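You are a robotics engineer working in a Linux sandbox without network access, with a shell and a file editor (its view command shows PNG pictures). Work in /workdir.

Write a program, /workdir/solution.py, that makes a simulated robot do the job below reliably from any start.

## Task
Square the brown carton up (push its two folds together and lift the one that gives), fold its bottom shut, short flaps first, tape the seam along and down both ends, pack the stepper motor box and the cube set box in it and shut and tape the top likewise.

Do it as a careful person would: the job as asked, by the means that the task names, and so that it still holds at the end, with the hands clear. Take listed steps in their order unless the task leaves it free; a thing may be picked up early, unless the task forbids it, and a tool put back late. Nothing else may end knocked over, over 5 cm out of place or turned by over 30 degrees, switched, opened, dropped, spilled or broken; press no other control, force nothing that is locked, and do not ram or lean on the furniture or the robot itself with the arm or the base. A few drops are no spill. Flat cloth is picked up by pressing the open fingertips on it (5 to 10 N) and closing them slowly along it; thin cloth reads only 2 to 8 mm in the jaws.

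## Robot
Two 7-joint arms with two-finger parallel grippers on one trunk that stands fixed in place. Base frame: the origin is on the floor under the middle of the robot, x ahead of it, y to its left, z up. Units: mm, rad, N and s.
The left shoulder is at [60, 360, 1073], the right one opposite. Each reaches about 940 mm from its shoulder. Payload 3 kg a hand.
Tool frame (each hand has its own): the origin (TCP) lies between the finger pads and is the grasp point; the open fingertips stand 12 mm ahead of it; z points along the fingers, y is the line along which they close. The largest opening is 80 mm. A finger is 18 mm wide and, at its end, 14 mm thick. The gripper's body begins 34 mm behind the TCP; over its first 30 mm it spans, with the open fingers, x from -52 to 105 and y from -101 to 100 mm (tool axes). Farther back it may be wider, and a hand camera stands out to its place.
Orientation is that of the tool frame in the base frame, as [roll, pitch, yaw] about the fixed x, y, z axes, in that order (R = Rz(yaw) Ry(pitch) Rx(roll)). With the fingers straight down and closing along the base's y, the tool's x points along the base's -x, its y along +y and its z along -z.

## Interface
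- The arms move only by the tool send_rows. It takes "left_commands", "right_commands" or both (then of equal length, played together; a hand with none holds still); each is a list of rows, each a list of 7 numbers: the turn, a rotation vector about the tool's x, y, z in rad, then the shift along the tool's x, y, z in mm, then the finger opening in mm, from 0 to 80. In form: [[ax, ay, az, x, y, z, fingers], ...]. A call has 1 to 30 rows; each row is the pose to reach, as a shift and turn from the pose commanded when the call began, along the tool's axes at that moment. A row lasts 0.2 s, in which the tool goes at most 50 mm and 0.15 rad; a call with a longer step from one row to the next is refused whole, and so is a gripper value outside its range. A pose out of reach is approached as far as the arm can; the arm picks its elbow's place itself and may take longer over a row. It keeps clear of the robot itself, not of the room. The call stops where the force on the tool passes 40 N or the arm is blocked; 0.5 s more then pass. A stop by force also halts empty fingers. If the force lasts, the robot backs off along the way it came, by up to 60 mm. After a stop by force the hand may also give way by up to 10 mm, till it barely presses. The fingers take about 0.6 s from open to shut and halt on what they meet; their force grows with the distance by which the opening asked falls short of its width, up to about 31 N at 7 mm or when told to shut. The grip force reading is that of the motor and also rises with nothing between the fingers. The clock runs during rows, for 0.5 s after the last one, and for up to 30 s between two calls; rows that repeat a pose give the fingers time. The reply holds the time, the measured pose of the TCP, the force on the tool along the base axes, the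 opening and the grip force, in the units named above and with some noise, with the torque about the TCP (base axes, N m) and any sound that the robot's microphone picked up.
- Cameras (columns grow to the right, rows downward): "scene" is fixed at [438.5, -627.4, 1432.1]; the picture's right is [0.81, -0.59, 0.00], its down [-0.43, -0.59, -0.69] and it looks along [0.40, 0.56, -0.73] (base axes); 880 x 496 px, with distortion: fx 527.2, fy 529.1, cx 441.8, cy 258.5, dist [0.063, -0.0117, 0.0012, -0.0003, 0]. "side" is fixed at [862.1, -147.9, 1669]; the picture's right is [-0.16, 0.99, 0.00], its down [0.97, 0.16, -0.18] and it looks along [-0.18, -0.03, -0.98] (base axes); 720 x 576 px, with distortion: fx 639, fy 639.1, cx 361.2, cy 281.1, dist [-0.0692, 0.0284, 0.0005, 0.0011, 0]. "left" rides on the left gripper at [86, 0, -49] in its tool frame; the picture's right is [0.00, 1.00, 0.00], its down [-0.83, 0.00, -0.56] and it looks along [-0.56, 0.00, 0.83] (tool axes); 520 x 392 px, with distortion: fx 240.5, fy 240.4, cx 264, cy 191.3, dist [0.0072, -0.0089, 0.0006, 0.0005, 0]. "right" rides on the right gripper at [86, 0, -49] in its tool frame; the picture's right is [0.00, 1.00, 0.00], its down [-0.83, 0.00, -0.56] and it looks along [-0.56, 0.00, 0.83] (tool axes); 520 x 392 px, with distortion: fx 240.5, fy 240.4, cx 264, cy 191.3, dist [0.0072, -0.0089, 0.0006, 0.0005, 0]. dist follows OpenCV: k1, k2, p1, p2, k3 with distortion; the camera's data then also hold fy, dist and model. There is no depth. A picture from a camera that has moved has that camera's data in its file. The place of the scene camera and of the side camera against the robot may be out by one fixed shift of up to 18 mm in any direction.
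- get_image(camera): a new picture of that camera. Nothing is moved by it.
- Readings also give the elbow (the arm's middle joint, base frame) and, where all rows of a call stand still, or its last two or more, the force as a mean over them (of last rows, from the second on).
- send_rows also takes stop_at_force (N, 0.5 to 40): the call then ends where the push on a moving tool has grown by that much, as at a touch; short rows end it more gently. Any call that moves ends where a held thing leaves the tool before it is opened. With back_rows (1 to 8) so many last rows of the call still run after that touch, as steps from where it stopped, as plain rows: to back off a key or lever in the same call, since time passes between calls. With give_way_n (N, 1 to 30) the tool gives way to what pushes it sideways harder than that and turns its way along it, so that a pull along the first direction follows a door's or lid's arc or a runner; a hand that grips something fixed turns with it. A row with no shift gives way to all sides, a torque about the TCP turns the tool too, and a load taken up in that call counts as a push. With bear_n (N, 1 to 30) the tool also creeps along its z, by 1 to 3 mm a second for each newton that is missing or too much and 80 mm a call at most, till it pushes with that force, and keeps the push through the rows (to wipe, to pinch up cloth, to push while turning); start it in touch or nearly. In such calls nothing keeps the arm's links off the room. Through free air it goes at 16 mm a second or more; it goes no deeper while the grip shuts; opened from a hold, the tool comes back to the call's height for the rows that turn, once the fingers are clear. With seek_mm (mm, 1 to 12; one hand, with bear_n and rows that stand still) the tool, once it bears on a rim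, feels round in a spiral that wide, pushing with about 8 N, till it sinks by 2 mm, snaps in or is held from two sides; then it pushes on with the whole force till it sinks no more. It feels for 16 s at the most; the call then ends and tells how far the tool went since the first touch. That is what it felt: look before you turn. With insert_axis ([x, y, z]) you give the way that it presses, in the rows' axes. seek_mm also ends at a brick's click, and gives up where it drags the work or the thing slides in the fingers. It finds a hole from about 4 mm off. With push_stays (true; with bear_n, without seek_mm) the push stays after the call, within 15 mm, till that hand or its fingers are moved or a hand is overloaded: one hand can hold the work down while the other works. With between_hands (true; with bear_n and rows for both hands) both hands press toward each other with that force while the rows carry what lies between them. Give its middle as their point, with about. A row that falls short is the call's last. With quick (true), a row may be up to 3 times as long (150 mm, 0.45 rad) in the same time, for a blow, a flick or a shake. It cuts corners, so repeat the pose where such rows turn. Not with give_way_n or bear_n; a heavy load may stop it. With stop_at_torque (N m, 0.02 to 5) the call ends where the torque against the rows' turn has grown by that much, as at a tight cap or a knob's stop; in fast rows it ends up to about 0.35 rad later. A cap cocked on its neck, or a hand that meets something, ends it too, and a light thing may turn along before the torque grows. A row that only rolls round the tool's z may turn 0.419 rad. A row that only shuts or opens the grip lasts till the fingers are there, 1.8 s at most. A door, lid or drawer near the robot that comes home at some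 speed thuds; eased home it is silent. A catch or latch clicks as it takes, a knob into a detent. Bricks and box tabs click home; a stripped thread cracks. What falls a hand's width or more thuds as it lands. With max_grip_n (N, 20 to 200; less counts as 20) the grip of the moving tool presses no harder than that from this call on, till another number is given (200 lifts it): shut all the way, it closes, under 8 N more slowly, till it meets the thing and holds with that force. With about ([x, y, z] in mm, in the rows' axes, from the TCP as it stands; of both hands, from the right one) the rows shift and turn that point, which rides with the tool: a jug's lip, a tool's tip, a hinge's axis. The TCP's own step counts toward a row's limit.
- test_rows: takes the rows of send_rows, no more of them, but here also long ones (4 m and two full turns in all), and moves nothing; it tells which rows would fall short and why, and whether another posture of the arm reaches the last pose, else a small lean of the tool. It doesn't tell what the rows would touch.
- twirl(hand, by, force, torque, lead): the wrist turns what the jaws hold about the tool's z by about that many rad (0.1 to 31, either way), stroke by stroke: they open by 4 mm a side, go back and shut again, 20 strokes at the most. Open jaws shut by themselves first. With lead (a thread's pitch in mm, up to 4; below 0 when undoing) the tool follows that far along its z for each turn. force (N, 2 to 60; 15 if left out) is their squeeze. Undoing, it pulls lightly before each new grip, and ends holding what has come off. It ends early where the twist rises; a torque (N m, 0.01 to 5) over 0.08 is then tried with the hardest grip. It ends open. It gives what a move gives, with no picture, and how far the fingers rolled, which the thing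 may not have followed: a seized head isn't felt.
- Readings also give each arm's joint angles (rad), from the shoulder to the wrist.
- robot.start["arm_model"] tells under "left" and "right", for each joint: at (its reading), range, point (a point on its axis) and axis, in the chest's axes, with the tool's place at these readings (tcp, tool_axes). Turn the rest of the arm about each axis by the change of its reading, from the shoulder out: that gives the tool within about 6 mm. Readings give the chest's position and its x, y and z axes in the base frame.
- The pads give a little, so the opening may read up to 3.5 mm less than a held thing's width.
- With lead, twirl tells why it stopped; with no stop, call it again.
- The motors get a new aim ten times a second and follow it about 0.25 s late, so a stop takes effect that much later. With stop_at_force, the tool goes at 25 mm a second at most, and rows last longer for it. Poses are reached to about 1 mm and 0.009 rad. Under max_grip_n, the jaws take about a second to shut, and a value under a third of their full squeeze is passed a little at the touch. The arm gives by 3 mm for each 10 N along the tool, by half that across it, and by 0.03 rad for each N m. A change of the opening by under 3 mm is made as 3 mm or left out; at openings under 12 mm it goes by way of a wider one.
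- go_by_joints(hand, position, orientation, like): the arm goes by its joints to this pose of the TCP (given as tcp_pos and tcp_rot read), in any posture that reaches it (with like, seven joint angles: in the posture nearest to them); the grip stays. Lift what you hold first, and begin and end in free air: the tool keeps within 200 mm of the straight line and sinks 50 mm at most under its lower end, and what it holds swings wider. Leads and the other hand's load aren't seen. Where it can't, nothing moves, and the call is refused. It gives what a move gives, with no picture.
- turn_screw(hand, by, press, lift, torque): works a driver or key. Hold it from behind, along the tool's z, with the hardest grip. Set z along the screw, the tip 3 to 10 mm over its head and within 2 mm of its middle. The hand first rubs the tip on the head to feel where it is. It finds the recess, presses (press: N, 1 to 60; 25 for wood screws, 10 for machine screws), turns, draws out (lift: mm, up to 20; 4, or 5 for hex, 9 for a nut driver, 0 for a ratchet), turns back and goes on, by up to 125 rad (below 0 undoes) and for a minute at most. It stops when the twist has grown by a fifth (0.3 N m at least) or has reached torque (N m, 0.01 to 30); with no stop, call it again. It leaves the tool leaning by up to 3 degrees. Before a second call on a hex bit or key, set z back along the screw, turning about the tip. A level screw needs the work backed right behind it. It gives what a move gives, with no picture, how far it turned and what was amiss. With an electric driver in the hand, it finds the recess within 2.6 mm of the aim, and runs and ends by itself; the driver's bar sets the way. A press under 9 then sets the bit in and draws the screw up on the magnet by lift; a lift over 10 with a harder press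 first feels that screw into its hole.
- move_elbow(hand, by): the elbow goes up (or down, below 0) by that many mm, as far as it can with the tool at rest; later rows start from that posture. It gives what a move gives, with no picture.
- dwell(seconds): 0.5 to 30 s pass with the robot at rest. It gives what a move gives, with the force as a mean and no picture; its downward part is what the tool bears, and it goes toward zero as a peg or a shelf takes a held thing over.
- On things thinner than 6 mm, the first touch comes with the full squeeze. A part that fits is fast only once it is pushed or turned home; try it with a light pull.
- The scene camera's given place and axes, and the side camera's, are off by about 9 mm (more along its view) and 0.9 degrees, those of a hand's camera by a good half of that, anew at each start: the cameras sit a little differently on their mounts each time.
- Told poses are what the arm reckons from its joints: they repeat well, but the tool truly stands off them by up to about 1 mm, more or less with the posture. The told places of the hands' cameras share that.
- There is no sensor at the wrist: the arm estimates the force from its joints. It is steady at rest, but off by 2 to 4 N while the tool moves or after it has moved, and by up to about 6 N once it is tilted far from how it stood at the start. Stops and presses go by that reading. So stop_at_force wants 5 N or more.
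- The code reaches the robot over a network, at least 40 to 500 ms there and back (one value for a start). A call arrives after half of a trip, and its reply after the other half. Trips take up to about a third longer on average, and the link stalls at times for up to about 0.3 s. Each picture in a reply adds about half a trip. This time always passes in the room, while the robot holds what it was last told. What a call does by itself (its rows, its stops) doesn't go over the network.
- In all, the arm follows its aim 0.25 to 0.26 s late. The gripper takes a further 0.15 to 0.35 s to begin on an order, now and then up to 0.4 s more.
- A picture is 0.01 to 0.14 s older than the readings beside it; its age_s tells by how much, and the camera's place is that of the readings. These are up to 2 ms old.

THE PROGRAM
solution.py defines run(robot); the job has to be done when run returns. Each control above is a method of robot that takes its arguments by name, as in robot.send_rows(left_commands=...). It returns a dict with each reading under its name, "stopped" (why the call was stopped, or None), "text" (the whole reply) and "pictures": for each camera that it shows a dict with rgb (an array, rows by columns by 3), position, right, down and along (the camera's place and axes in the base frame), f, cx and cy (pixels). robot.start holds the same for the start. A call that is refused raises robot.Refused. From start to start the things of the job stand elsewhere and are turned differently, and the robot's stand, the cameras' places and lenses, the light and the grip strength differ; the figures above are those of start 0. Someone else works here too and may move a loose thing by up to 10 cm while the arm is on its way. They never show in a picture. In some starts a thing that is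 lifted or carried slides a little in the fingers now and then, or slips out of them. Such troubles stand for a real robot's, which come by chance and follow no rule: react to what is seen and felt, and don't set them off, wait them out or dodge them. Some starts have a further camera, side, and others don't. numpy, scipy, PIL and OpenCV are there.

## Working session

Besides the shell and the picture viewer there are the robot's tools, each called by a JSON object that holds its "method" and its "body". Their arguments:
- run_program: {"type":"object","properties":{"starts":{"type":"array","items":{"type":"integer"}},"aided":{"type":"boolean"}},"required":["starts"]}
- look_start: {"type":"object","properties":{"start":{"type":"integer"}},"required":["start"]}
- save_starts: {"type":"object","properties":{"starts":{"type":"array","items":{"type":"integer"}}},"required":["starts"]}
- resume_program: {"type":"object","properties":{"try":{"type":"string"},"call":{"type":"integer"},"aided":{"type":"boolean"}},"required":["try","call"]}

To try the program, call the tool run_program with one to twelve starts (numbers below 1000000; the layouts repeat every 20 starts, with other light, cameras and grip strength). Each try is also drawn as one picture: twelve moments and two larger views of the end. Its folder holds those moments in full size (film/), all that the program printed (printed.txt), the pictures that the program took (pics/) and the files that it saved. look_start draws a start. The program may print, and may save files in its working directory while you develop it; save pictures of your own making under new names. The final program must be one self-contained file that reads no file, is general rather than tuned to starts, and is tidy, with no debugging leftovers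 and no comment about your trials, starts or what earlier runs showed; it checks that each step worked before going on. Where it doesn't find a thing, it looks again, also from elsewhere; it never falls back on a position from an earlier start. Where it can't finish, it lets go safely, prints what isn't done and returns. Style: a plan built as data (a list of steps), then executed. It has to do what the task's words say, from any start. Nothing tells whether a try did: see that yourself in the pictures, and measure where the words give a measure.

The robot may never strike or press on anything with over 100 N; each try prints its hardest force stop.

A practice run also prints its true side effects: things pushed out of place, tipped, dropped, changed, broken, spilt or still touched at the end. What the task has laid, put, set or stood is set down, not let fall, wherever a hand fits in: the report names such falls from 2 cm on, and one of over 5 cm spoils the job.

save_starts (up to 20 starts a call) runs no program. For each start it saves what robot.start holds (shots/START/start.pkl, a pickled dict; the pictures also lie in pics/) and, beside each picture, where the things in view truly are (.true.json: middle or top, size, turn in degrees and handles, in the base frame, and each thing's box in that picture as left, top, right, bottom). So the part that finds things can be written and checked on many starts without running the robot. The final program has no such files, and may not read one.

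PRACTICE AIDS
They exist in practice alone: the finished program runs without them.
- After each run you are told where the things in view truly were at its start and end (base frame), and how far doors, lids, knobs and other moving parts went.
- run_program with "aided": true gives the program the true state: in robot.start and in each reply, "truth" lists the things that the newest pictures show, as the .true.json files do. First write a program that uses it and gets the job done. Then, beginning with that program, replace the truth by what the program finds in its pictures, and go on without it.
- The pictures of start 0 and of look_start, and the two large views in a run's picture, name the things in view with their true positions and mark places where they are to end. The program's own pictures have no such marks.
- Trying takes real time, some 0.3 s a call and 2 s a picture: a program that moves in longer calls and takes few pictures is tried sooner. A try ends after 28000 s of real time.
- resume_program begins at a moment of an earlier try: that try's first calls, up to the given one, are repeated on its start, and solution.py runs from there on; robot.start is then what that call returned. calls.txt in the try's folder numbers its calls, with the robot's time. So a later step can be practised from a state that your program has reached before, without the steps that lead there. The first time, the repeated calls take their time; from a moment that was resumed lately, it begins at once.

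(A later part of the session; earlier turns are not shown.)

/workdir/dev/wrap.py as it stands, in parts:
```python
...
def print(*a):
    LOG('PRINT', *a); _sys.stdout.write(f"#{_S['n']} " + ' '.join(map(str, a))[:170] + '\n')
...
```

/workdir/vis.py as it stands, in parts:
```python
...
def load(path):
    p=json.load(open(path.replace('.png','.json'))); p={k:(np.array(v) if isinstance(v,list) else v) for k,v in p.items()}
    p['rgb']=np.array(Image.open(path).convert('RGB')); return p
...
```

```bash
cd /workdir && grep -v ' travel ' runs/033_start8/log.txt | sed -n '/STEP 1/,/STEP 4/p' | cut -c1-210 | head -120
```

```text
#24 STEP 1 move the boxes out of the way
#25 test look see_box stow_boxes left hand would fall short: row 4 (row 4: the arm is stretched; short by 4.0 mm and 0.017 rad; no clear posture reaches the last p
#26 test look see_box stow_boxes left hand would fall short: row 4 (row 4: the arm is stretched; short by 4.0 mm and 0.017 rad; no clear posture reaches the last p
#27 test look see_box stow_boxes left hand would fall short: row 4 (row 4: the arm is stretched; short by 6.0 mm and 0.017 rad; no clear posture reaches the last p
#28 test look see_box stow_boxes left hand would fall short: row 4 (row 4: the arm is stretched; short by 6.0 mm and 0.017 rad; no clear posture reaches the last p
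#29 test look see_box stow_boxes left hand would fall short: row 4 (row 4: the arm is stretched; short by 5.0 mm and 0.035 rad; no clear posture reaches the last p
#30 test look see_box stow_boxes left hand would fall short: row 4 (row 4: the arm is stretched; short by 5.0 mm and 0.035 rad; no clear posture reaches the last p
#33 pic left look see_box stow_boxes Cfront[721,-157,742] y119.0 t0 S[889,99,765] y68.0 Q[817,210,755] y-45.0
#34 pic right look see_box stow_boxes S[889,99,765] y68.0 Q[817,210,755] y-45.0
#34 = find_box B[765.7,-826.8] y118.7 (70.0, 50.0, 50.0) 0.6s
#37 pic left look see_box stow_boxes S[889,99,765] y68.0 Q[817,210,755] y-45.0 G[760,-493,769] y22.0
#37 = find_box B[821.1,210.8] y136.8 (80.0, 55.0, 30.0) 0.3s
#42 pic left come_to_box take_box shift_box stow_boxe S[889,99,765] y68.0 Q[817,210,755] y-45.0 G[760,-493,769] y22.0
#42 = refit_box (B[819.6,210] y135.3 (80.0, 55.0, 30.0) 0.94) 0.0s
#43 36s  take_box shift_box stow_boxes l[820,210,816] e[0.2,0.4,0.3] F[-1,-2,-0] o79.9 
#44 39s  take_box shift_box stow_boxes l[820,210,762] e[-0.1,0.1,0.6] F[1,-4,2] o79.9 T[0.3,0,0.03] 
#45 41s  jaws take_box shift_box stow_boxes l[820,210,762] e[-0.1,0.4,0.7] F[1,-4,2] o54.8 T[0.29,-0.01,0.01] 
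#46 45s  carry_box shift_box stow_boxes l[595,347,769] e[-0.2,-0.2,0.1] F[-1,-0,-2] o54.8 
#47 46s  carry_box shift_box stow_boxes l[595,347,762] e[-0.1,0,-0.2] F[-0,-0,-1] o54.8 
#48 48s  jaws shift_box stow_boxes l[595,347,762] e[0,0,-0.3] F[-0,-0,-0] o79.5 
#52 pic left look see_box shift_box stow_boxes S[889,99,765] y68.0 Q[596,347,755] y180.0 G[760,-493,769] y22.0
#52 = find_box B[598.4,346.5] y-0.4 (80.0, 55.0, 30.0) 0.6s
#57 pic right come_to_box take_box shift_box stow_boxe S[889,99,765] y68.0 Q[596,347,755] y180.0 G[760,-493,769] y22.0
#57 = refit_box (B[765.7,-826.8] y118.7 (70.0, 50.0, 50.0) -0.00) 0.0s
#57 PRINT move the boxes out of the way: the stepper motor box is not where it was.
#58 66s  jaws withdraw l[500,360,1080] e[0,-0.1,0.3] F[0,-1,-1] o79.5 
#60 68s go_b ease withdraw l[500,360,1080] e[0.1,0,-0.1] F[2,-2,1] o79.5 T[0.09,0.24,0.07] r[757,-810,846] e[0.6,0.1,0.1] F[0,-1,-2] o79.9 
#61 70s  jaws withdraw r[757,-810,846] e[0.7,0.1,0.1] F[0,-1,-2] o79.9 
#64 78s go_b ease withdraw l[500,360,1080] e[0,0.2,0.1] F[1,-2,0] o79.5 r[500,-360,1080] e[0.2,0.1,0.1] F[0,1,-1] o79.9 
#67 pic right look see_box stow_boxes S[889,99,765] y68.0 Q[596,347,755] y180.0 G[760,-493,769] y22.0
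#67 = find_box B[795.8,-879.9] y42.0 (50.0, 50.0, 70.0) 0.6s
#70 pic left look see_box stow_boxes S[889,99,765] y68.0 Q[596,347,755] y180.0 G[760,-493,769] y22.0
#70 = find_box B[598,346.8] y-0.4 (80.0, 55.0, 30.0) 0.5s
#74 PRINT move the boxes out of the way: stopped in row 24 (right hand): the force on the tool passed its limit at 40 N (the readings are from after the stop).
#75 96s  jaws withdraw l[500,360,1080] e[-0.2,-0.1,0.1] F[0,-3,-2] o79.5 
#77 98s go_b ease withdraw l[500,360,1080] e[-0.2,-0.1,0.1] F[1,-3,-2] o79.5 r[763,-824,887] e[-1.1,-0.6,0.1] F[-1,2,-1] o79.9 T[-0.26,-0.09,-0.04] 
#78 100s  jaws withdraw r[763,-824,887] e[-1.1,-0.6,0.2] F[-1,3,-0] o79.9 T[-0.33,-0.12,-0.04] 
#80 106s go_b ease withdraw l[500,360,1080] e[-0.1,-0.1,0.1] F[0,-2,-3] o79.5 r[500,-360,1080] e[0,0.1,0.3] F[-0,0,-1] o79.9 
#81 test look see_box stow_boxes right hand would fall short: row 4 (row 4: the arm is stretched; short by 40.0 mm and 0.052 rad; no clear posture reaches the last
#82 test look see_box stow_boxes right hand would fall short: row 4 (row 4: the arm is stretched; short by 40.0 mm and 0.052 rad; no clear posture reaches the last
#83 test look see_box stow_boxes right hand would fall short: row 4 (row 4: the arm is stretched; short by 42.0 mm and 0.105 rad; no clear posture reaches the last
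#84 test look see_box stow_boxes right hand would fall short: row 4 (row 4: the arm is stretched; short by 42.0 mm and 0.105 rad; no clear posture reaches the last
#85 test look see_box stow_boxes right hand would fall short: row 4 (row 4: the arm is stretched; short by 43.0 mm and 0.0 rad; no clear posture reaches the last p
#86 test look see_box stow_boxes right hand would fall short: row 4 (row 4: the arm is stretched; short by 43.0 mm and 0.0 rad; no clear posture reaches the last p
#89 pic left look see_box stow_boxes S[889,99,765] y68.0 Q[596,347,755] y180.0
#90 pic right look see_box stow_boxes S[889,99,765] y68.0 Q[596,347,755] y180.0
#90 = find_box B[764.6,-827.3] y120.7 (70.0, 50.0, 50.0) 0.6s
#93 pic left look see_box stow_boxes S[889,99,765] y68.0 Q[596,347,755] y180.0 G[760,-493,769] y22.0
#93 = find_box B[597.8,346.5] y-0.6 (80.0, 55.0, 30.0) 0.5s
#97 PRINT move the boxes out of the way: stopped in row 21 (right hand): the force on the tool passed its limit at 40 N (the readings are from after the stop).
#98 122s  jaws withdraw l[500,360,1080] e[0.1,-0.2,0.1] F[0,-2,0] o79.5 
#100 123s go_b ease withdraw l[500,360,1080] e[0.1,-0.2,0.1] F[0,-2,0] o79.5 r[744,-792,871] e[-0.5,0.5,-0.7] F[-1,1,-1] o79.9 
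#101 125s  jaws withdraw r[744,-792,871] e[-0.5,0.5,-0.7] F[-1,1,-1] o79.9 
#103 130s go_b ease withdraw l[500,360,1080] e[-0.1,0.4,0] F[2,-2,-0] o79.5 r[500,-360,1080] e[-0.1,0.2,-0.1] F[0,1,-1] o79.9 
#106 pic right look see_box stow_boxes S[889,99,765] y68.0 Q[596,347,755] y180.0 G[760,-493,769] y22.0
#106 = find_box B[989.7,-804.5] y73.0 (50.0, 50.0, 70.0) 0.3s
#109 pic left look see_box stow_boxes S[889,99,765] y68.0 Q[596,347,755] y180.0 G[760,-493,769] y22.0
#109 = find_box B[597.7,346.1] y-0.6 (80.0, 55.0, 30.0) 0.6s
#110 PRINT move the boxes out of the way: no hand can take the stepper motor box.
#111 144s  jaws withdraw l[500,360,1080] e[-0.1,-0.2,0] F[1,-1,-1] o79.5 
#113 145s go_b ease withdraw l[500,360,1080] e[-0.1,-0.2,0] F[1,-1,-1] o79.5 r[500,-360,1080] e[0,-0.3,0] F[-0,0,-1] o79.9 
#114 147s  jaws withdraw r[500,-360,1080] e[0,-0.3,0] F[-0,0,-1] o79.9 
#116 148s go_b ease withdraw l[500,360,1080] e[-0.1,-0.2,-0.1] F[1,-1,-1] o79.5 r[500,-360,1080] e[0,-0.3,0] F[-0,0,-1] o79.9 
#117 test look see_box stow_boxes right hand would fall short: row 3, 4 (row 3: the arm is stretched; short by 30.0 mm and 0.017 rad; no clear posture reaches the l
#118 test look see_box stow_boxes right hand would fall short: row 3, 4 (row 3: the arm is stretched; short by 30.0 mm and 0.017 rad; no clear posture reaches the l
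#119 test look see_box stow_boxes right hand would fall short: row 3, 4 (row 3: the arm is stretched; short by 36.0 mm and 0.07 rad; no clear posture reaches the la
#120 test look see_box stow_boxes right hand would fall short: row 3, 4 (row 3: the arm is stretched; short by 36.0 mm and 0.07 rad; no clear posture reaches the la
#121 test look see_box stow_boxes right hand would fall short: row 3, 4 (row 3: the arm is stretched; short by 31.0 mm and 0.017 rad; no clear posture reaches the l
#122 test look see_box stow_boxes right hand would fall short: row 3, 4 (row 3: the arm is stretched; short by 31.0 mm and 0.017 rad; no clear posture reaches the l
#125 pic left look see_box stow_boxes S[889,99,765] y68.0 Q[596,347,755] y180.0
#126 pic right look see_box stow_boxes S[889,99,765] y68.0 Q[596,347,755] y180.0
#126 = find_box B[892.4,98.9] y64.1 (70.0, 50.0, 50.0) 0.6s
#129 pic left look see_box stow_boxes S[889,99,765] y68.0 Q[596,347,755] y180.0 G[760,-493,769] y22.0
#129 = find_box B[598,346.7] y0.1 (80.0, 55.0, 30.0) 0.6s
#131 test shift_box stow_boxes left hand would fall short: row 7, 8, 9, 10 (row 7: joint 7 at its end (1 is at the shoulder); short by 7.0 mm and 0.663 rad; anot
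#132 test shift_box stow_boxes left hand would fall short: row 7, 8, 9 (row 7: joint 7 at its end (1 is at the shoulder); short by 4.0 mm and 0.349 rad; another 
#134 test shift_box stow_boxes left hand would fall short: row 12 (row 12: the arm is stretched; short by 19.0 mm and 3.386 rad; another posture of the arm reach
#135 test shift_box stow_boxes left hand would fall short: row 12, 13, 14, 15, 16, 17, 18 (row 12: joint 7 at its end (1 is at the shoulder); short by 26.0 mm an
#139 pic left come_to_box take_box shift_box stow_boxe S[889,99,765] y68.0 Q[596,347,755] y180.0 G[760,-493,769] y22.0
#139 = refit_box (B[889.3,98.1] y68.5 (70.0, 50.0, 50.0) 0.92) 0.0s
#140 168s  take_box shift_box stow_boxes l[880,100,831] e[-0.4,-0.9,0.4] F[0,0,-1] o79.5 
#141 171s  take_box shift_box stow_boxes l[881,101,776] e[-0,-0.4,0.5] F[0,-2,0] o79.5 T[0.31,-0.18,0.05] 
#142 173s  jaws take_box shift_box stow_boxes l[881,101,776] e[-0,-0.4,0.1] F[0,-2,0] o69.9 T[0.28,-0.15,0.06] 
#143 180s  carry_box shift_box stow_boxes l[793,266,796] e[-0.1,0.3,0.1] F[1,-2,-5] o69.9 
#144 184s  carry_box shift_box stow_boxes l[745,356,783] e[-0.1,0.3,-0.5] F[1,-4,-3] o69.9 T[0.5,0.09,0] 
#145 185s  carry_box shift_box stow_boxes l[745,356,777] e[-0.2,-0.3,-0.3] F[1,-4,-1] o69.9 T[0.58,0.1,0.04] 
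#146 187s  jaws shift_box stow_boxes l[745,356,777] e[-0.3,-0.3,-0.3] F[1,-4,1] o79.9 T[0.47,0.09,-0.05] 
#150 pic left look see_box shift_box stow_boxes S[745,346,765] y0.0 Q[596,347,755] y180.0 G[760,-493,769] y22.0
#150 = find_box B[747.2,346] y0.1 (70.0, 50.0, 50.0) 0.4s
#150 STEP 2 slide the flat carton into reach
#153 pic left look see_carton slide_flat_carton S[745,346,765] y0.0 Q[596,347,755] y180.0 G[760,-493,769] y22.0
#154 pic right look see_carton slide_flat_carton C[686.5,-96,746.5] y119.0 t0 w2 S[745,346,765] y0.0 Q[596,347,755] y180.0 G[760,-493,769] y22.0
#154 = find_carton C[687.7,-95.8] y119.2 w2.1 f[-0,2,-0,-1] r90 p0 b739.9 0.3s
#156 207s  slide_flat_carton r[689,-95,764] e[1.5,0.8,14.5] F[-9,-4,26] o79.9 T[-0.22,0.11,0.06] 
#157 213s  slide_flat_carton r[644,-76,764] e[3.7,4.5,14.5] F[-1,4,22] o79.9 T[0.03,0.24,-0.39] 
#158 218s  slide_flat_carton r[713,-77,764] e[0.8,3,14.4] F[-9,2,25] o79.9 T[-0.26,0.29,-0.02] 
#162 pic left look see_carton slide_flat_carton C[711.5,-77,746.5] y-93.0 t0 w2 S[745,346,765] y0.0 Q[596,347,755] y180.0 G[760,-493,769] y22.0
#163 pic right look see_carton slide_flat_carton C[711.5,-77,746.5] y-93.0 t0 w2 S[745,346,765] y0.0 Q[596,347,755] y180.0 G[760,-493,769] y22.0
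#163 = find_carton C[712.5,-77.1] y-93.4 w1.8 f[-1,3,-1,-0] r90 p0 b739.9 0.3s
#163 STEP 3 square the carton
#165 228s  feel_bench square l[724,115,758] e[-0,-0.1,-0.3] F[1,-1,1] o50.0 
#166 230s  feel_bench square l[726,115,753] e[1.6,-0.2,9.7] F[-5,0,18] o50.0 
#167 231s  feel_bench square l[724,115,756] e[-0,-0.4,0.1] F[-0,-2,-2] o50.0 
#167 = feel_bench 0.70 0.0s
#168 233s  feel_bench square r[701,-270,757] e[0.1,0.1,-0.5] F[-0,1,-1] o50.0 
#169 235s  feel_bench square r[703,-270,752] e[2.4,0.2,9.4] F[-1,0,-2] o50.0 T[-0.16,-0.09,0.17] STOP stopped in row 7 (right hand): the force on the tool passed its limit at 40 N (the readings are from after t
#169 PRINT square the carton: stopped in row 7 (right hand): the force on the tool passed its limit at 40 N (the readings are from after the stop).
#170 237s  jaws withdraw l[724,115,756] e[-0.1,-0.4,0] F[-1,-2,-2] o69.9 
#173 242s go_b ease withdraw l[500,361,1080] e[-0.4,0.6,0] F[0,-2,-2] o79.9 r[703,-270,753] e[0,0,0.3] F[-1,0,-2] o50.0 
#174 244s  jaws withdraw r[704,-270,752] e[0.2,0,0] F[-0,0,-1] o69.9 
#177 249s go_b ease withdraw l[500,360,1080] e[0.1,0.3,0.1] F[0,-3,-0] o79.9 r[500,-360,1080] e[-0.4,0.4,0.4] F[-0,0,-2] o79.9 
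#179 255s  feel_bench square l[724,115,758] e[-0,-0.2,0.1] F[1,-0,-0] o50.0 
#180 257s  feel_bench square l[725,115,753] e[1.4,-0.1,9.7] F[-5,0,18] o50.0 
#181 258s  feel_bench square l[724,116,756] e[-0.2,0.5,0.2] F[0,-3,-2] o50.0 
#181 = feel_bench 0.70 0.0s
#182 260s  feel_bench square r[701,-270,758] e[-0.3,-0.1,0.1] F[-1,1,-2] o50.0 
#183 262s  feel_bench square r[701,-270,752] e[0,0,9.4] F[-9,-2,17] o50.3 T[0.1,0.27,0.17] 
#184 263s  feel_bench square r[701,-270,755] e[0.1,-0.1,0] F[-0,-0,-2] o50.0 
#184 = feel_bench 0.40 0.0s
#185 264s  square l[724,115,753] e[-0.1,-0.3,-0.1] F[1,-3,-1] o50.0 T[0.25,0.04,0.03] r[701,-270,753] e[0,0.2,-0.2] F[0,-0,-2] o50.0 
```

```bash
cd /workdir && ls runs/033_start8/pics | head -30 | tr '\n' ' '; cat mont.py | head -20; cat dev/layouts.json | head -c 600
```

```text
000_left.json 000_left.png 000_right.json 000_right.png 000_scene.json 000_scene.png 000_side.json 000_side.png 003_left.json 003_left.png 004_right.json 004_right.png 007_left.json 007_left.png 009_right.json 009_right.png 012_left.json 012_left.png 013_right.json 013_right.png 017_left.json 017_left.png 018_right.json 018_right.png 021_left.json 021_left.png 022_right.json 022_right.png 026_left.json 026_left.png import sys,glob,os
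from PIL import Image, ImageDraw
# usage: mont.py out cols scale files...
out,cols,sc=sys.argv[1],int(sys.argv[2]),float(sys.argv[3]); fs=sys.argv[4:]
ims=[]
for f in fs:
    crop=None
    if ':' in f: f,c=f.split(':'); crop=tuple(map(int,c.split(',')))
    im=Image.open(f).convert('RGB')
    if crop: im=im.crop(crop)
    im=im.resize((int(im.width*sc),int(im.height*sc)),Image.LANCZOS); ImageDraw.Draw(im).text((3,3),os.path.basename(f),fill=(255,255,0)); ims.append(im)
w=max(i.width for i in ims);h=max(i.height for i in ims)
W=Image.new('RGB',(w*cols,h*((len(ims)+cols-1)//cols)))
for k,i in enumerate(ims): W.paste(i,((k%cols)*w,(k//cols)*h))
W.save(out)
{"0": {"C": [774.0, -180.0, -122.0], "S": [830.0, -15.0, 98.0], "Q": [712.0, 58.0, 45.0], "G": [845.0, -625.0, -9.0], "xe": 582, "yL": 290}, "1": {"C": [758.0, -189.0, -104.0], "S": [805.0, -9.0, 178.0], "Q": [835.0, 150.0, 9.0], "G": [760.0, -540.0, 9.0], "xe": 515, "yL": 370}, "2": {"C": [746.0, -30.0, 93.0], "S": [495.0, 16.0, 171.0], "Q": [430.0, 235.0, -102.0], "G": [330.0, -850.0, 39.0], "xe": 330.0, "yL": 430.0}, "3": {"C": [709.0, -204.0, -66.0], "S": [837.0, 6.0, -178.0], "Q": [739.0, -8.0, -96.0], "G": [790.0, -570.0, 15.0], "xe": 550.0, "yL": 330.0}, "4": {"C": [761.0, -119.0, -106.
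```

```bash
cd /workdir && grep -v ' travel ' runs/033_start0/log.txt | sed -n '/STEP 4/,$p' | cut -c1-230 | head -50
```

```text
#93 STEP 4 stand it bottom up
#95 218s  stand r[619,-55,904] e[0.2,-0.1,0.2] F[-3,-1,-3] o79.9 T[-0.62,-0.55,-0.01] 
#96 221s  jaws stand r[619,-55,905] e[0.2,-0.1,1.5] F[-1,-2,2] o4.1 T[-0.65,-0.73,-0.05] 
#97 227s  stand r[648,-114,973] e[-0.1,0.3,-0] F[-0,1,0] o3.0 T[-0.67,0.02,0.24] 
#98 229s  stand r[648,-114,959] e[-0.1,0.5,4.3] F[-2,0,9] o3.2 T[-0.4,-0.05,0.22] 
#99 232s  jaws stand r[648,-114,959] e[-0.2,0.6,4.4] F[-0,1,2] o40.2 T[-0.41,-0.09,0.18] 
#103 pic left look see_carton stand C[676.5,-28,856] y165.0 t90 w86 S[795,248,765] y0.0 Q[643,247,755] y0.0
#104 pic right look see_carton stand C[676.5,-28,856] y165.0 t90 w86 S[795,248,765] y0.0 Q[643,247,755] y0.0
#104 = find_carton C[675.5,-29.9] y-15.0 w86.8 f[-1,2,-1,-2] r0 p0 b740.7 0.5s
#104 STEP 5 spread the long bottom flaps
#106 248s  roll_carton centre_carton spread_long_fl l[702,66,857] e[0.2,-0.6,-0.4] F[-2,-2,1] o28.4 T[0.2,-0.15,0.32] r[650,-127,857] e[0.4,-0,-0.4] F[-1,-1,-1] o28.1 T[-0.66,-0.14,-0.33] 
#107 250s  roll_carton centre_carton spread_long_fl l[700,56,858] e[3.7,6.1,0.2] F[2,8,-3] o28.1 T[-0.11,0.05,0.22] r[654,-115,858] e[0.1,-5.7,-0.2] F[-6,-11,1] o28.4 T[-0.65,-0.1,-0.09] 
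#108 252s  roll_carton centre_carton spread_long_fl l[701,55,870] e[4,5.9,0.4] F[1,10,0] o28.1 T[0.15,-0.27,0.14] r[655,-115,868] e[0.6,-5.9,-1.4] F[-4,-13,-1] o28.4 T[-0.57,0.03,-0.09] 
#109 255s  roll_carton centre_carton spread_long_fl l[710,41,870] e[3.4,6.7,0.1] F[2,11,-1] o28.1 T[-0.11,0.07,0.33] r[664,-130,869] e[0.5,-5.3,-0.4] F[-5,-12,-1] o28.4 T[-0.77,-0.12,0.05] 
#110 257s  roll_carton centre_carton spread_long_fl l[710,40,858] e[4,6.1,0.7] F[2,9,1] o28.1 T[0.19,-0.05,0.43] r[664,-130,857] e[0.6,-5.7,-0.3] F[-3,-11,0] o28.4 T[-0.73,0.04,0.27] 
#111 259s  roll_carton centre_carton spread_long_fl l[709,44,858] e[0.2,-0.8,0.5] F[0,-1,-0] o28.4 r[661,-134,857] e[0.4,0.7,-0.4] F[-0,-1,0] o28.1 T[-0.71,0.31,0.07] 
#112 260s  roll_carton centre_carton spread_long_fl l[721,88,858] e[0.4,-0.7,0.6] F[-1,-1,0] o28.4 r[650,-179,858] e[0.3,-0.4,0.5] F[-3,-1,0] o28.1 T[-0.61,-0.01,-0.3] 
#116 pic left look see_carton roll_carton centre_carto C[685,-46,856] y165.0 t90 w86 S[795,248,765] y0.0 Q[643,247,755] y0.0
#117 pic right look see_carton roll_carton centre_carto C[685,-46,856] y165.0 t90 w86 S[795,248,765] y0.0 Q[643,247,755] y0.0
#117 = find_carton C[683.7,-47.7] y-14.7 w86.3 f[-1,2,0,-2] r0 p0 b740.7 0.5s
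#118 PRINT spread the long bottom flaps: a pose is out of reach.
#119 276s  jaws withdraw l[682,11,1018] e[0.1,0.4,0.1] F[-2,-1,-1] o69.7 T[0.14,-0.28,0] 
#121 287s go_b ease withdraw l[500,360,1080] e[-0.3,0.4,0] F[-1,-0,0] o79.7 T[0.21,-0.13,0.21] r[679,-103,1015] e[0,0.9,0.6] F[1,0,1] o50.0 T[-0.39,0.04,0.04] 
#122 289s  jaws withdraw r[679,-103,1015] e[0.1,0.8,0.6] F[1,0,1] o69.9 T[-0.38,0.01,0.06] 
#124 294s go_b ease withdraw l[500,360,1080] e[0.1,0,-0.1] F[-2,-2,-1] o79.7 r[500,-360,1080] e[0.2,-0.2,0] F[0,-0,-0] o79.9 
#126 306s  trace spread_long_flaps l[692,23,969] e[0.1,-0.3,-0.2] F[-1,1,-2] o49.7 r[675,-119,969] e[-0.3,-0.2,0] F[-1,1,0] o50.0 T[-0.48,0.06,0.18] 
#130 pic left look see_carton spread_long_flaps C[684.5,-48,856] y165.0 t90 w86 b(-30,0,-30,0) S[795,248,765] y0.0 Q[643,247,755] y0.0
#131 pic right look see_carton spread_long_flaps C[684.5,-48,856] y165.0 t90 w86 b(-30,0,-30,0) S[795,248,765] y0.0 Q[643,247,755] y0.0
#131 = find_carton C[683.4,-48.8] y-15.2 w86.5 f[-28,3,-29,-3] r0 p0 b740.7 0.5s
#131 STEP 6 fold the short bottom flaps
#133 321s  trace fold_short_flaps l[611,-30,934] e[-0.1,-0.4,40.5] F[0,-2,5] o0.0 r[753,-68,943] e[3.3,-0.9,53.8] F[3,1,5] o0.0 T[-0.38,0.29,0.22] right hand out of reach, approached as far as the arm can: row 15 (row 15: the arm 
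#133 PRINT fold the short bottom flaps: a pose is out of reach.
#134 324s  jaws withdraw l[610,-30,935] e[-0.8,-0.3,1.5] F[-2,1,1] o20.0 
#135 PRINT The left hand is held up: a pose is out of reach.
#136 329s go_b ease withdraw l[611,-30,936] e[0.8,0.2,0.8] F[-1,2,4] o19.7 T[-0.16,-0.18,0.08] r[753,-68,942] e[-0.1,0,-1.3] F[2,-0,3] o0.0 T[-0.3,0.25,0.22] 
#137 332s  jaws withdraw r[753,-68,942] e[-0,-0.2,-0.9] F[2,-1,3] o20.0 T[-0.25,0.2,0.22] 
#140 344s go_b ease withdraw l[610,-30,935] e[0.2,-0.2,0.3] F[0,-1,2] o20.0 r[500,-360,1080] e[0.3,-0.4,-0.4] F[0,-0,2] o79.9 
#143 357s  trace fold_short_flaps l[614,-30,927] e[3.1,-1.1,34] F[-0,0,5] o0.0 T[0.04,-0.26,0.04] r[751,-67,938] e[1.3,-0.1,48.4] F[-0,-0,5] o0.0 T[-0.24,-0.14,0.09] right hand out of reach, approached as far as the arm can: row 1
#143 PRINT fold the short bottom flaps: a pose is out of reach.
#144 360s  jaws withdraw l[614,-30,930] e[0,0.6,2.5] F[-1,1,3] o19.7 
#145 PRINT The left hand is held up: a pose is out of reach.
#146 362s go_b ease withdraw l[614,-30,930] e[-0.5,-0.2,0.9] F[-1,0,3] o20.0 r[751,-67,938] e[0.1,-0.3,-0.3] F[0,-0,4] o0.0 T[-0.25,-0.15,0.08] 
#147 365s  jaws withdraw r[751,-68,939] e[0.1,-0.6,0.8] F[2,-2,1] o20.0 
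#150 377s go_b ease withdraw l[614,-30,931] e[0.1,-0.5,1.8] F[-1,-0,2] o20.0 r[500,-360,1080] e[0.2,-0.5,0.1] F[-0,0,-0] o79.9 T[-0.25,0.14,-0.05] 
#153 390s  trace fold_short_flaps l[614,-28,932] e[2.7,0.8,38.5] F[-5,1,13] o0.0 T[0.89,-0.19,0.44] r[751,-68,937] e[1.5,-1.4,47.9] F[2,-1,6] o0.0 T[-0.22,0.23,0.12] right hand out of reach, approached as far as the arm can: row 1
#153 PRINT fold the short bottom flaps: a pose is out of reach.
#154 394s  jaws withdraw l[613,-27,934] e[-1,0.9,2.8] F[-1,-3,2] o19.7 T[0.37,-0.19,-0.01] 
#155 PRINT The left hand is held up: stopped in row 1 (left hand): the arm was blocked (hand on something outside).
#156 396s go_b ease withdraw l[612,-27,935] e[-0.1,0.2,0.3] F[-2,-3,1] o20.0 T[0.34,-0.17,0.01] r[751,-68,938] e[-0.2,0.6,0.2] F[2,1,2] o0.0 T[-0.35,0.07,0.06] 
#157 398s  jaws withdraw r[751,-68,938] e[-0.6,0.7,0.3] F[1,1,4] o20.0 T[-0.32,0.16,-0.03] 
```

```bash
cd /workdir && ls runs/033_start8/pics/*.png | tr '\n' ' ' | sed 's#runs/033_start8/pics/##g' | cut -c1-500; sed -n '/^#118/p;/^#133/p' runs/033_start0/log.txt | cut -c1-600; head -5 runs/033_start0/calls.txt; cat runs/033_start0/printed.txt | head -20 | cut -c1-200
```

```text
000_left.png 000_right.png 000_scene.png 000_side.png 003_left.png 004_right.png 007_left.png 009_right.png 012_left.png 013_right.png 017_left.png 018_right.png 021_left.png 022_right.png 026_left.png 027_right.png 037_left.png 038_right.png 042_left.png 048_left.png 061_left.png 067_right.png 080_right.png 083_left.png 105_left.png 106_right.png 110_left.png 125_right.png 129_left.png 146_left.png 147_right.png 151_left.png 162_left.png 175_left.png 178_left.png 179_right.png 189_left.png 190_
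#118 274s  travel come_over spread_long_flaps l[682,11,1018] e[-5.9,2.6,4.2] F[-2,-1,-2] o49.7 T[0.11,-0.25,0.09] r[679,-104,1014] e[-0.5,-0.7,-0.1] F[1,-0,1] o50.0 T[-0.12,0.12,0.29] left hand out of reach, approached as far as the arm can: row 8 (row 8: the arm would meet the other arm; short by 8.0 mm and 0.07 rad) 
#118 PRINT spread the long bottom flaps: a pose is out of reach.
#133 321s  trace fold_short_flaps l[611,-30,934] e[-0.1,-0.4,40.5] F[0,-2,5] o0.0 r[753,-68,943] e[3.3,-0.9,53.8] F[3,1,5] o0.0 T[-0.38,0.29,0.22] right hand out of reach, approached as far as the arm can: row 15 (row 15: the arm would meet the other arm; short by 6.0 mm and 0.0 rad) 
#133 PRINT fold the short bottom flaps: a pose is out of reach.
1 0.3 s test_rows
2 3.0 s send_rows
3 3.4 s get_image
4 4.1 s get_image
5 5.2 s test_rows
#118 spread the long bottom flaps: a pose is out of reach.
#133 fold the short bottom flaps: a pose is out of reach.
#135 The left hand is held up: a pose is out of reach.
#143 fold the short bottom flaps: a pose is out of reach.
#145 The left hand is held up: a pose is out of reach.
#153 fold the short bottom flaps: a pose is out of reach.
#155 The left hand is held up: stopped in row 1 (left hand): the arm was blocked (hand on something outside).
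#160 Not done: fold the short bottom flaps; fold the long bottom flaps; tape the bottom; turn the carton over; spread the long top flaps; pack the stepper motor box; pack the 
```

```bash
cd /workdir && python - <<'E'
import json
L=json.load(open('dev/layouts.json'))
for k,v in L.items(): print(k,v)
E
cat dev/dry2.py | head -120; cat loc.py | head -80
```

```text
0 {'C': [774.0, -180.0, -122.0], 'S': [830.0, -15.0, 98.0], 'Q': [712.0, 58.0, 45.0], 'G': [845.0, -625.0, -9.0], 'xe': 582, 'yL': 290}
1 {'C': [758.0, -189.0, -104.0], 'S': [805.0, -9.0, 178.0], 'Q': [835.0, 150.0, 9.0], 'G': [760.0, -540.0, 9.0], 'xe': 515, 'yL': 370}
2 {'C': [746.0, -30.0, 93.0], 'S': [495.0, 16.0, 171.0], 'Q': [430.0, 235.0, -102.0], 'G': [330.0, -850.0, 39.0], 'xe': 330.0, 'yL': 430.0}
3 {'C': [709.0, -204.0, -66.0], 'S': [837.0, 6.0, -178.0], 'Q': [739.0, -8.0, -96.0], 'G': [790.0, -570.0, 15.0], 'xe': 550.0, 'yL': 330.0}
4 {'C': [761.0, -119.0, -106.0], 'S': [909.0, 163.0, 34.0], 'Q': [679.0, 76.0, -87.0], 'G': [820.0, -440.0, 3.0], 'xe': 600.0, 'yL': 405.0}
5 {'C': [723.0, -180.0, -98.0], 'S': [770.0, -10.0, 113.0], 'Q': [680.0, 98.0, 0.0], 'G': [835.0, -645.0, -6.0], 'xe': 570, 'yL': 275}
6 {'C': [767.0, -137.0, -105.0], 'S': [932.0, 153.0, 69.0], 'Q': [739.0, 56.0, 32.0], 'G': [805.0, -585.0, 3.0], 'xe': 595.0, 'yL': 350.0}
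7 {'C': [757.0, -136.0, -91.0], 'S': [874.0, 112.0, 76.0], 'Q': [721.0, 61.0, 60.0], 'G': [835.0, -545.0, 12.0], 'xe': 605.0, 'yL': 365.0}
8 {'C': [721, -157, 119], 'S': [889.0, 99.0, 68.0], 'Q': [817.0, 210.0, -45.0], 'G': [770.0, -500.0, 15.0], 'xe': 550.0, 'yL': 385.0}
9 {'C': [684.0, -207.0, -76.0], 'S': [628.0, -1.0, 151.0], 'Q': [816.0, 277.0, -24.0], 'G': [815.0, -500.0, 3.0], 'xe': 535.0, 'yL': 395.0}
10 {'C': [744.0, -113.0, -119.0], 'S': [759.0, 201.0, 37.0], 'Q': [782.0, 96.0, 37.0], 'G': [815.0, -535.0, 9.0], 'xe': 540.0, 'yL': 335.0}
11 {'C': [728.0, -37.0, -101.0], 'S': [777.0, 125.0, 148.0], 'Q': [738.0, 232.0, -112.0], 'G': [750.0, -430.0, 3.0], 'xe': 520.0, 'yL': 275.0}
12 {'C': [686.0, -72.0, -63.0], 'S': [896.0, -38.0, -93.0], 'Q': [822.0, 106.0, 92.0], 'G': [810.0, -520.0, 0.0], 'xe': 540, 'yL': 280}
13 {'C': [782.0, -232.0, -112.0], 'S': [784.0, 151.0, 9.0], 'Q': [754.0, 25.0, -82.0], 'G': [770.0, -630.0, 0.0], 'xe': 540, 'yL': 275}
14 {'C': [755.0, -320.0, -83.0], 'S': [873.0, -94.0, -151.0], 'Q': [748.0, -68.0, 29.0], 'G': [840.0, -665.0, -9.0], 'xe': 555.0, 'yL': 285.0}
15 {'C': [693.0, -51.0, -97.0], 'S': [727.0, 267.0, -92.0], 'Q': [880.0, 78.0, 52.0], 'G': [855.0, -495.0, 3.0], 'xe': 540.0, 'yL': 405.0}
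16 {'C': [710.0, -251.0, -114.0], 'S': [708.0, 118.0, 153.0], 'Q': [814.0, -73.0, 6.0], 'G': [815.0, -680.0, 3.0], 'xe': 550.0, 'yL': 290.0}
17 {'C': [668.0, -116.0, -62.0], 'S': [823.0, 44.0, -159.0], 'Q': [776.0, 192.0, 139.0], 'G': [810.0, -585.0, -12.0], 'xe': 550.0, 'yL': 350.0}
18 {'C': [707.0, -183.0, -89.0], 'S': [700.0, -24.0, -25.0], 'Q': [859.0, 204.0, -65.0], 'G': [850.0, -570.0, 0.0], 'xe': 545, 'yL': 350}
19 {'C': [746.0, -254.0, -89.0], 'S': [733.0, -12.0, 77.0], 'Q': [632.0, 69.0, 104.0], 'G': [745.0, -590.0, 3.0], 'xe': 545.0, 'yL': 375.0}
"""kinematic dry run of the final program with oracle perception: dry2.py start..."""
import sys,os,glob,json,copy
args=[a for a in sys.argv[1:] if a!='-v']; VERB='-v' in sys.argv
src=open('/workdir/dry.py').read().split("if __name__")[0]; D={}; exec(src,D); import numpy as np, pickle
LAY=json.load(open('/workdir/dev/layouts.json'))
class Fake(D['Fake']):
    def rep(s):
        r=super().rep(); r['time']=s.n
        return r
    def send_rows(s,**k):
        k.pop('stop_at_force',None); f=sys._getframe(1); names=[]
        while f: names.append(f.f_code.co_name); f=f.f_back
        import io,contextlib; b=io.StringIO()
        with contextlib.redirect_stdout(b): r=super().send_rows(**k)
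        if b.getvalue(): print(' '.join(n for n in names[1:5] if n not in('move','carry_out','run','<module>','follow')),b.getvalue()[:210].rstrip())
        for h in D['HANDS']:
            if r[h+'_opening']==0: r[h+'_opening']=s.width(names)
        if 'slide_flat_carton' in names and r['right_tcp_pos'][2]<755: r['right_contact_force']=[0,0,14]
        if 'roll_carton' in names and np.linalg.norm(np.subtract(r['left_tcp_pos'],r['right_tcp_pos']))<185: r['left_contact_force']=[0,20,0]
        if 'feel_bench' in names:
            for h in D['HANDS']: r[h+'_tcp_pos'][2]=max(r[h+'_tcp_pos'][2],752)
        if 'run_tape' in names: r['text']='heard: snap'
        return r
    def width(s,names): return 3 if 'stand' in names else 21.8 if 'tape' in names or 'take_gun' in names else s.w
    def test_rows(s,**k):
        q=dict(s.q); n=len(next(iter(k.values()))); cur=dict(s.T)
        for i in range(n):
            for h in D['HANDS']:
                if h+'_commands' not in k: continue
                r=k[h+'_commands'][i]; T=s.T[h]@D['pose'](r[3:6],D['Rot'].from_rotvec(r[:3]).as_matrix())
                for t in (.33,.67,1): q[h],ok=D['ARM'][h].solve(D['blend'](cur[h],T,t),q[h],pull=.3)
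                cur[h]=T
                if not ok: return {'text':'no'}
            if D['armgap'](q['left'],q['right'])[0]<15: return {'text':'no'}
        return {'text':'every row is in reach'}
    def go_by_joints(s,**k): return super().go_by_joints(**k)
for k in args:
    print('=== layout',k); g={}; exec(''.join(open(f).read() for f in sorted(glob.glob('/workdir/fin/*.py'))),g); L=LAY[k]
    f=Fake(pickle.load(open(f'/workdir/shots/{k}/start.pkl','rb')),VERB); f.w=52; J={}
    class V:
        def __init__(s,*a): s.camera=None
    g['View']=V; g['bench_tint']=lambda *a:0
    c=np.array(L['C'][:2])+70*g['heading'](L['C'][2])[:2]; flat=g['Carton'](740.,*c,L['C'][2])
    g['find_flat_carton']=lambda *a:flat; g['calibrate']=lambda *a:flat; g['bench_edges']=lambda *a:(L['xe'],L['yL'])
    g['find_carton']=lambda v,e:e; g['tape_shown']=lambda *a:[1,1,1]; g['gun_in_hand']=lambda job,*a:g['GUN_GRIP']
    def fb(name,v,level):
        job=J['job']
        return job.boxes.get(name) or g['Box'](740.,*L['S' if 'step' in name else 'Q'],g['BOX_SIZE'][name])
    g['find_box']=fb; g['refit_box']=lambda n,b,v:(b,1); g['find_gun']=lambda *a:g['pose']([*L['G'][:2],769],g['turn'](g['Z'],L['G'][2]))
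    tb=g['take_box']
    def take_box(job,hand,name,grip): f.w=np.abs(grip[:3,1])@job.boxes[name].size; print('   take',name,hand,np.round(g['coordinates'](hand,job.boxes[name].frame()@grip))); return tb(job,hand,name,grip)
    g['take_box']=take_box
    J0=g['Job']; g['Job']=lambda r:J.setdefault('job',J0(r))
    g['PLAN']=g['PLAN'][:int(os.environ.get('LAST',99))+1]
    g['run'](f); print('calls',f.n)
import pickle
exec(open('/workdir/src/base0.py').read()); exec(open('/workdir/src/kin.py').read())
np.set_printoptions(precision=2,suppress=True,linewidth=160)
S=pickle.load(open('/workdir/shots/15/start.pkl','rb'))
ARM={h:Arm(S,h) for h in HANDS}
def follow(h,Ts,q=None,pr=True,pull=.3):
    a=ARM[h]; q=a.q0 if q is None else q; cur=a.forward(q)[0]; allok=True
    for T in Ts:
        n=max(1,int(max(gap(cur,T)[0]/30,gap(cur,T)[1]/.1))); ok=True
        for i in range(n):
            q,o=a.solve(blend(cur,T,(i+1)/n),q,pull=pull); ok&=o
        cur=T; P=a.forward(q)[1]; allok&=ok
        if pr: print(h[0],'ok ' if ok else ('via' if o else 'BAD'),T[:3,3].round(),q,'elb',P[3].round(),'wr',P[4].round())
    return q,allok
exec(open('/workdir/src/geo.py').read()); from vis import *
```

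```bash
cd /workdir && cat dry.py; cat src/kin.py; python mont.py tmp/m.png 2 1 runs/033_start8/pics/038_right.png runs/033_start8/pics/080_right.png
```

```text
"""kinematic dry run: python dry.py [runs/X call]"""
import sys,pickle,json,os
exec(open('/workdir/loc.py').read())
def segd(a,b,c,d):
    s=np.linspace(0,1,12); A=a+s[:,None]*(b-a); B=c+s[:,None]*(d-c)
    return np.linalg.norm(A[:,None]-B[None],axis=2).min()
def caps(h,q):
    T,P,A=ARM[h].forward(q); z=T[:3,2]; p=T[:3,3]; y=T[:3,1]; x=T[:3,0]
    return {'up':(P[1],P[3],65),'fore':(P[3],P[5],58),'wr':(P[5],p-210*z,52),'l7':(p-230*z,p-130*z,46),'hand':(p-68*z-72*y,p-68*z+72*y,32),'cam':(p-65*z-35*x,p-65*z+88*x,20),'fin':(p-30*z,p,16)}
def armgap(ql,qr):
    L,R=caps('left',ql),caps('right',qr)
    return min((round(float(segd(a[0],a[1],b[0],b[1])-a[2]-b[2])),i,j) for i,a in L.items() for j,b in R.items())
class Fake:
    class Refused(Exception): pass
    def __init__(s,start,verbose=False):
        s.q={h:np.array(start[h+'_joint angles']) for h in HANDS}; s.o={h:start[h+'_opening'] for h in HANDS}
        s.T={h:pose(start[h+'_tcp_pos'],Rot.from_euler('xyz',start[h+'_tcp_rot']).as_matrix()) for h in HANDS}
        s.start={**S,**start}; s.n=0; s.verbose=verbose; s.fake=True
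    def rep(s):
        r={'stopped':None,'text':'','pictures':{}}
        for h in HANDS: r.update({h+'_tcp_pos':s.T[h][:3,3].tolist(),h+'_tcp_rot':Rot.from_matrix(s.T[h][:3,:3]).as_euler('xyz').tolist(),h+'_contact_force':[0,0,0],h+'_wrist_torque':[0,0,0],h+'_opening':s.o[h],h+'_grasp_force':0,h+'_joint angles':s.q[h].tolist()})
        return r
    def send_rows(s,left_commands=None,right_commands=None,**kw):
        s.n+=1; C={h:c for h,c in zip(HANDS,(left_commands,right_commands)) if c}; T0=dict(s.T); bad={}; g=(999,); m={h:9 for h in C}
        for i in range(len(next(iter(C.values())))):
            for h,c in C.items():
                r=c[i]; T=T0[h]@pose(r[3:6],Rot.from_rotvec(r[:3]).as_matrix()); d,a=gap(T,s.T[h])
                if d>50.01 or a>.1501: print('STEP',s.n,h,i,d,a)
                s.T[h]=T; s.o[h]=r[6]; q,ok=ARM[h].solve(T,s.q[h],pull=.3); s.q[h]=q
                lo,hi=ARM[h].range.T; mm=np.minimum(q-np.r_[lo[:3],.8,lo[4:]],hi-q); m[h]=min(m[h],mm.min())
                if not ok: bad.setdefault(h,[]).append(i)
            g=min(g,armgap(s.q['left'],s.q['right']))
        if bad or g[0]<25 or s.verbose or min(m.values())<.08: print(f'  #{s.n}','BAD' if bad else '',{h:(b[0],b[-1]) for h,b in bad.items()},g,*[f'{h[0]} m{m[h]:.2f} {s.T[h][:3,3].round()} {s.q[h].round(1)}' for h in C])
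        return s.rep()
    def go_by_joints(s,hand,position,orientation,like=None):
        s.n+=1; T=pose(position,Rot.from_euler('xyz',orientation).as_matrix()); s.T[hand]=T
        s.q[hand],ok=ARM[hand].solve(T,s.q[hand] if like is None else like,steps=100,pull=.3); print('  joints',hand,ok,s.q[hand]); return s.rep()
    def test_rows(s,**k): return {'text':'every row is in reach','stopped':None}
    def dwell(s,seconds): s.n+=1; return s.rep()
    def get_image(s,camera): s.n+=1; return {'stopped':None,'pictures':{camera:None},'truth':eval(os.environ.get('TRUTH','[]'))}
if __name__=='__main__':
    a=[x for x in sys.argv[1:] if x!='-v']
    st=S if not a else [r for r in json.load(open(a[0]+'/log.json')) if r['n']<=int(a[1])][-1] if len(a)>1 else pickle.load(open(a[0],'rb'))
    g={}; exec(open(os.environ.get('SOL','/workdir/solution.py')).read(),g); f=Fake(st,'-v' in sys.argv); g['run'](f); pickle.dump(f.rep(),open('tmp/end.pkl','wb'))
class Arm:
    """Kinematics of one arm, from the model that the robot gives."""

    def __init__(self, start, hand):
        m = start['arm_model'][hand]
        chest = np.array(start['chest position'])
        self.q0 = np.array(m['at']); self.range = np.array(m['range'])
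        self.points = np.array(m['point']) + chest
        self.axes = np.array([unit(a) for a in m['axis']])
        self.tool = pose(np.array(m['tcp']) + chest, Rot.from_matrix(np.array(m['tool_axes']).T).as_matrix())
        self.K = np.array([np.cross(np.eye(3), a) for a in self.axes]); self.K2 = self.K @ self.K

    def forward(self, q):
        d = (q - self.q0)[:, None, None]
        turns = np.eye(3) + np.sin(d) * self.K + (1 - np.cos(d)) * self.K2
        R, t = np.eye(3), np.zeros(3); P, A = np.empty((7, 3)), np.empty((7, 3))
        for i in range(7):
            P[i], A[i] = R @ self.points[i] + t, R @ self.axes[i]
            R = R @ turns[i]; t = P[i] - R @ self.points[i]
        return pose(t, R) @ self.tool, P, A

    def solve(self, T, q, steps=30, pull=0.0):
        q = np.array(q, float); lo, hi = self.range.T.copy(); lo[3] = 0.8
        for _ in range(steps):
            F, P, A = self.forward(q)
            e = np.r_[(T[:3, 3] - F[:3, 3]) / 300, Rot.from_matrix(T[:3, :3] @ F[:3, :3].T).as_rotvec()]
            if np.abs(e).max() < 1e-3: break
            J = np.vstack([np.cross(A, F[:3, 3] - P).T / 300, A.T])
            free = np.ones(7)
            for _ in range(3):
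                Jf = J * free; Ji = Jf.T @ np.linalg.inv(Jf @ Jf.T + 1e-3 * np.eye(6))
                dq = Ji @ e
                if pull: dq += pull * free * ((np.eye(7) - Ji @ Jf) @ ((((lo + hi) / 2 - q) / (hi - lo) * 2) ** 3 - .25 * q * [0, 0, 1, 0, .3, 0, 0]))
                stuck = ((q <= lo + 1e-6) & (dq < 0)) | ((q >= hi - 1e-6) & (dq > 0))
                if not stuck.any(): break
                free[stuck] = 0
            q = np.clip(q + dq * min(1, 0.3 / (np.abs(dq).max() + 1e-9)), lo, hi)
        return q, np.abs(e).max() < 5e-3
```

View /workdir/tmp/m.png

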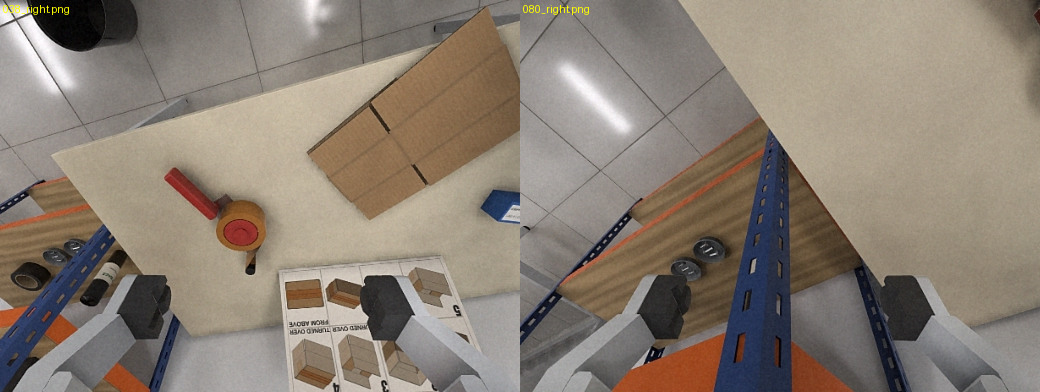

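```bash
cd /workdir
python - <<'E'
import pickle,numpy as np
S=pickle.load(open('shots/15/start.pkl','rb'))
for h in ('left','right'): print(h,np.round(np.degrees(S['arm_model'][h]['range'])).tolist())
E
cat dev/off.py; python mont.py tmp/m.png 2 0.9 shots/2/pics/000_scene.png $(ls runs/032_start2/pics/*_left.png 2>/dev/null | sed -n 2p) ; ls shots/2/pics; ls runs | grep start2$
```

```text
left [[-164.0, 164.0], [-99.0, 99.0], [-164.0, 164.0], [6.0, 174.0], [-164.0, 164.0], [-33.0, 179.0], [-209.0, 119.0]]
right [[-164.0, 164.0], [-99.0, 99.0], [-164.0, 164.0], [6.0, 174.0], [-164.0, 164.0], [-33.0, 179.0], [-209.0, 119.0]]
"""offline helpers on the final program's parts"""
import json,glob,pickle,time,sys
from PIL import Image
for f in sorted(glob.glob('/workdir/fin/[abc]_*.py')): exec(open(f).read())
np.set_printoptions(precision=2,suppress=True,linewidth=170)
def loadp(path):
    p=json.load(open(path.replace('.png','.json'))); p['rgb']=np.array(Image.open(path).convert('RGB')); return p
def toolof(p):
    R=np.column_stack([p['right'],p['down'],p['along']])@CAMERA_AXES.T; return pose(np.array(p['position'])-R@CAMERA_PLACE,R)
def mkview(path,cams,opening=80):
    p=loadp(path); v=View(p,cams['left' if 'left' in path else 'right'],toolof(p),opening); v.rgb=cv2.undistort(p['rgb'],v.lens,np.array(p['dist'])); v.name=path; return v
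def draw(v,parts,col=(255,0,255),sc=2,img=None):
    im=cv2.resize(v.rgb,None,fx=sc,fy=sc,interpolation=cv2.INTER_CUBIC) if img is None else img
    for part in parts:
        c=np.clip(v.project(part),-3000,3000); cv2.polylines(im,[cv2.convexHull(np.round(((c+.5)*sc-.5)*8).astype(np.int32))],True,col,1,cv2.LINE_AA,3)
    return im
def grid(name,ims,cols):
    h=max(i.shape[0] for i in ims); w=max(i.shape[1] for i in ims); W=np.zeros((h*-(-len(ims)//cols),w*cols,3),np.uint8)
    for k,i in enumerate(ims):
        if i.ndim==2: i=np.dstack([np.clip(i*255,0,255).astype(np.uint8)]*3)
        W[k//cols*h:k//cols*h+i.shape[0],k%cols*w:k%cols*w+i.shape[1]]=i
    Image.fromarray(W).save(name)
000_left.json
000_left.png
000_left.true.json
000_right.json
000_right.png
000_right.true.json
000_scene.json
000_scene.png
000_scene.true.json
000_side.json
000_side.png
000_side.true.json
```

{"method": "look_start", "body": {"start": 2}}

```text
time: 0.0
left_tcp_pos: [506.7, 252.1, 992.7]
left_tcp_rot: [3.141, 0.0, -3.14]
left_contact_force: [0.0, 0.0, 0.0]
left_wrist_torque: [0.0, 0.0, 0.0]
left_opening: 80.0
left_grasp_force: 0.1
left_joint angles: [0.15, -0.157, 0.086, 2.468, 0.017, 0.831, 0.227]
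left_elbow: [90.0, 348.2, 1398.0]
right_tcp_pos: [594.0, -262.6, 1076.4]
right_tcp_rot: [-3.141, 0.0, 3.14]
right_contact_force: [0.0, 0.0, 0.0]
right_wrist_torque: [0.0, 0.0, 0.0]
right_opening: 80.0
right_grasp_force: 0.1
right_joint angles: [0.094, -0.017, 0.086, 2.075, 0.002, 1.084, 0.18]
right_elbow: [136.0, -345.9, 1390.1]
chest position: [0.2, 0.0, 1072.9]
chest axes: [[1.0, -0.0002, 0.0], [0.0002, 1.0, 0.0], [0.0, 0.0, 1.0]]
pictures: runs/034_start2/pics/000_scene.png, runs/034_start2/pics/000_right.png, runs/034_start2/pics/000_left.png, runs/034_start2/pics/000_side.png
```

```bash
cd /workdir && python mont.py tmp/m.png 2 0.9 runs/034_start2/pics/000_scene.png runs/034_start2/pics/000_side.png runs/034_start2/pics/000_left.png runs/034_start2/pics/000_right.png; python - <<'E'
import json
for c in ('scene','side','left','right'):
    t=json.load(open(f'shots/2/pics/000_{c}.true.json')); t=t if isinstance(t,list) else t.get('things',t)
    print(c,[(x['name'],x.get('centre') or x.get('top'),x.get('yaw')) for x in t if 'flap' not in x['name']])
E
```

```text
scene [('brown carton', [746.0, -30.0, 742.0], 93.0), ('stepper motor box', [495.0, 16.0, 765.0], 171.0), ('brown carton inside', [786.0, -28.0, 813.0], 93.0), ('cube set box', [430.0, 235.0, 755.0], -102.0), ('carton leaflet', [772.0, 395.0, 873.0], 1.0), ('brown carton back wall', [740.0, 110.0, 751.0], None), ('brown carton left wall', [747.0, -60.0, 748.0], None)]
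side [('brown carton', [746.0, -30.0, 742.0], 93.0), ('stepper motor box', [495.0, 16.0, 765.0], 171.0), ('brown carton inside', [786.0, -28.0, 813.0], 93.0), ('cube set box', [430.0, 235.0, 755.0], -102.0), ('carton leaflet', [772.0, 395.0, 873.0], 1.0), ('brown carton back wall', [740.0, 110.0, 751.0], None), ('brown carton left wall', [747.0, -60.0, 748.0], None)]
left [('brown carton', [746.0, -30.0, 742.0], 93.0), ('stepper motor box', [495.0, 16.0, 765.0], 171.0), ('brown carton inside', [786.0, -28.0, 813.0], 93.0), ('cube set box', [430.0, 235.0, 755.0], -102.0), ('carton leaflet', [772.0, 395.0, 873.0], 1.0), ('brown carton back wall', [740.0, 110.0, 751.0], None), ('brown carton left wall', [747.0, -60.0, 748.0], None)]
right [('brown carton', [746.0, -30.0, 742.0], 93.0), ('stepper motor box', [495.0, 16.0, 765.0], 171.0), ('brown carton inside', [786.0, -28.0, 813.0], 93.0), ('cube set box', [430.0, 235.0, 755.0], -102.0), ('carton leaflet', [772.0, 395.0, 873.0], 1.0), ('brown carton back wall', [740.0, 110.0, 751.0], None), ('brown carton left wall', [747.0, -60.0, 748.0], None)]
```

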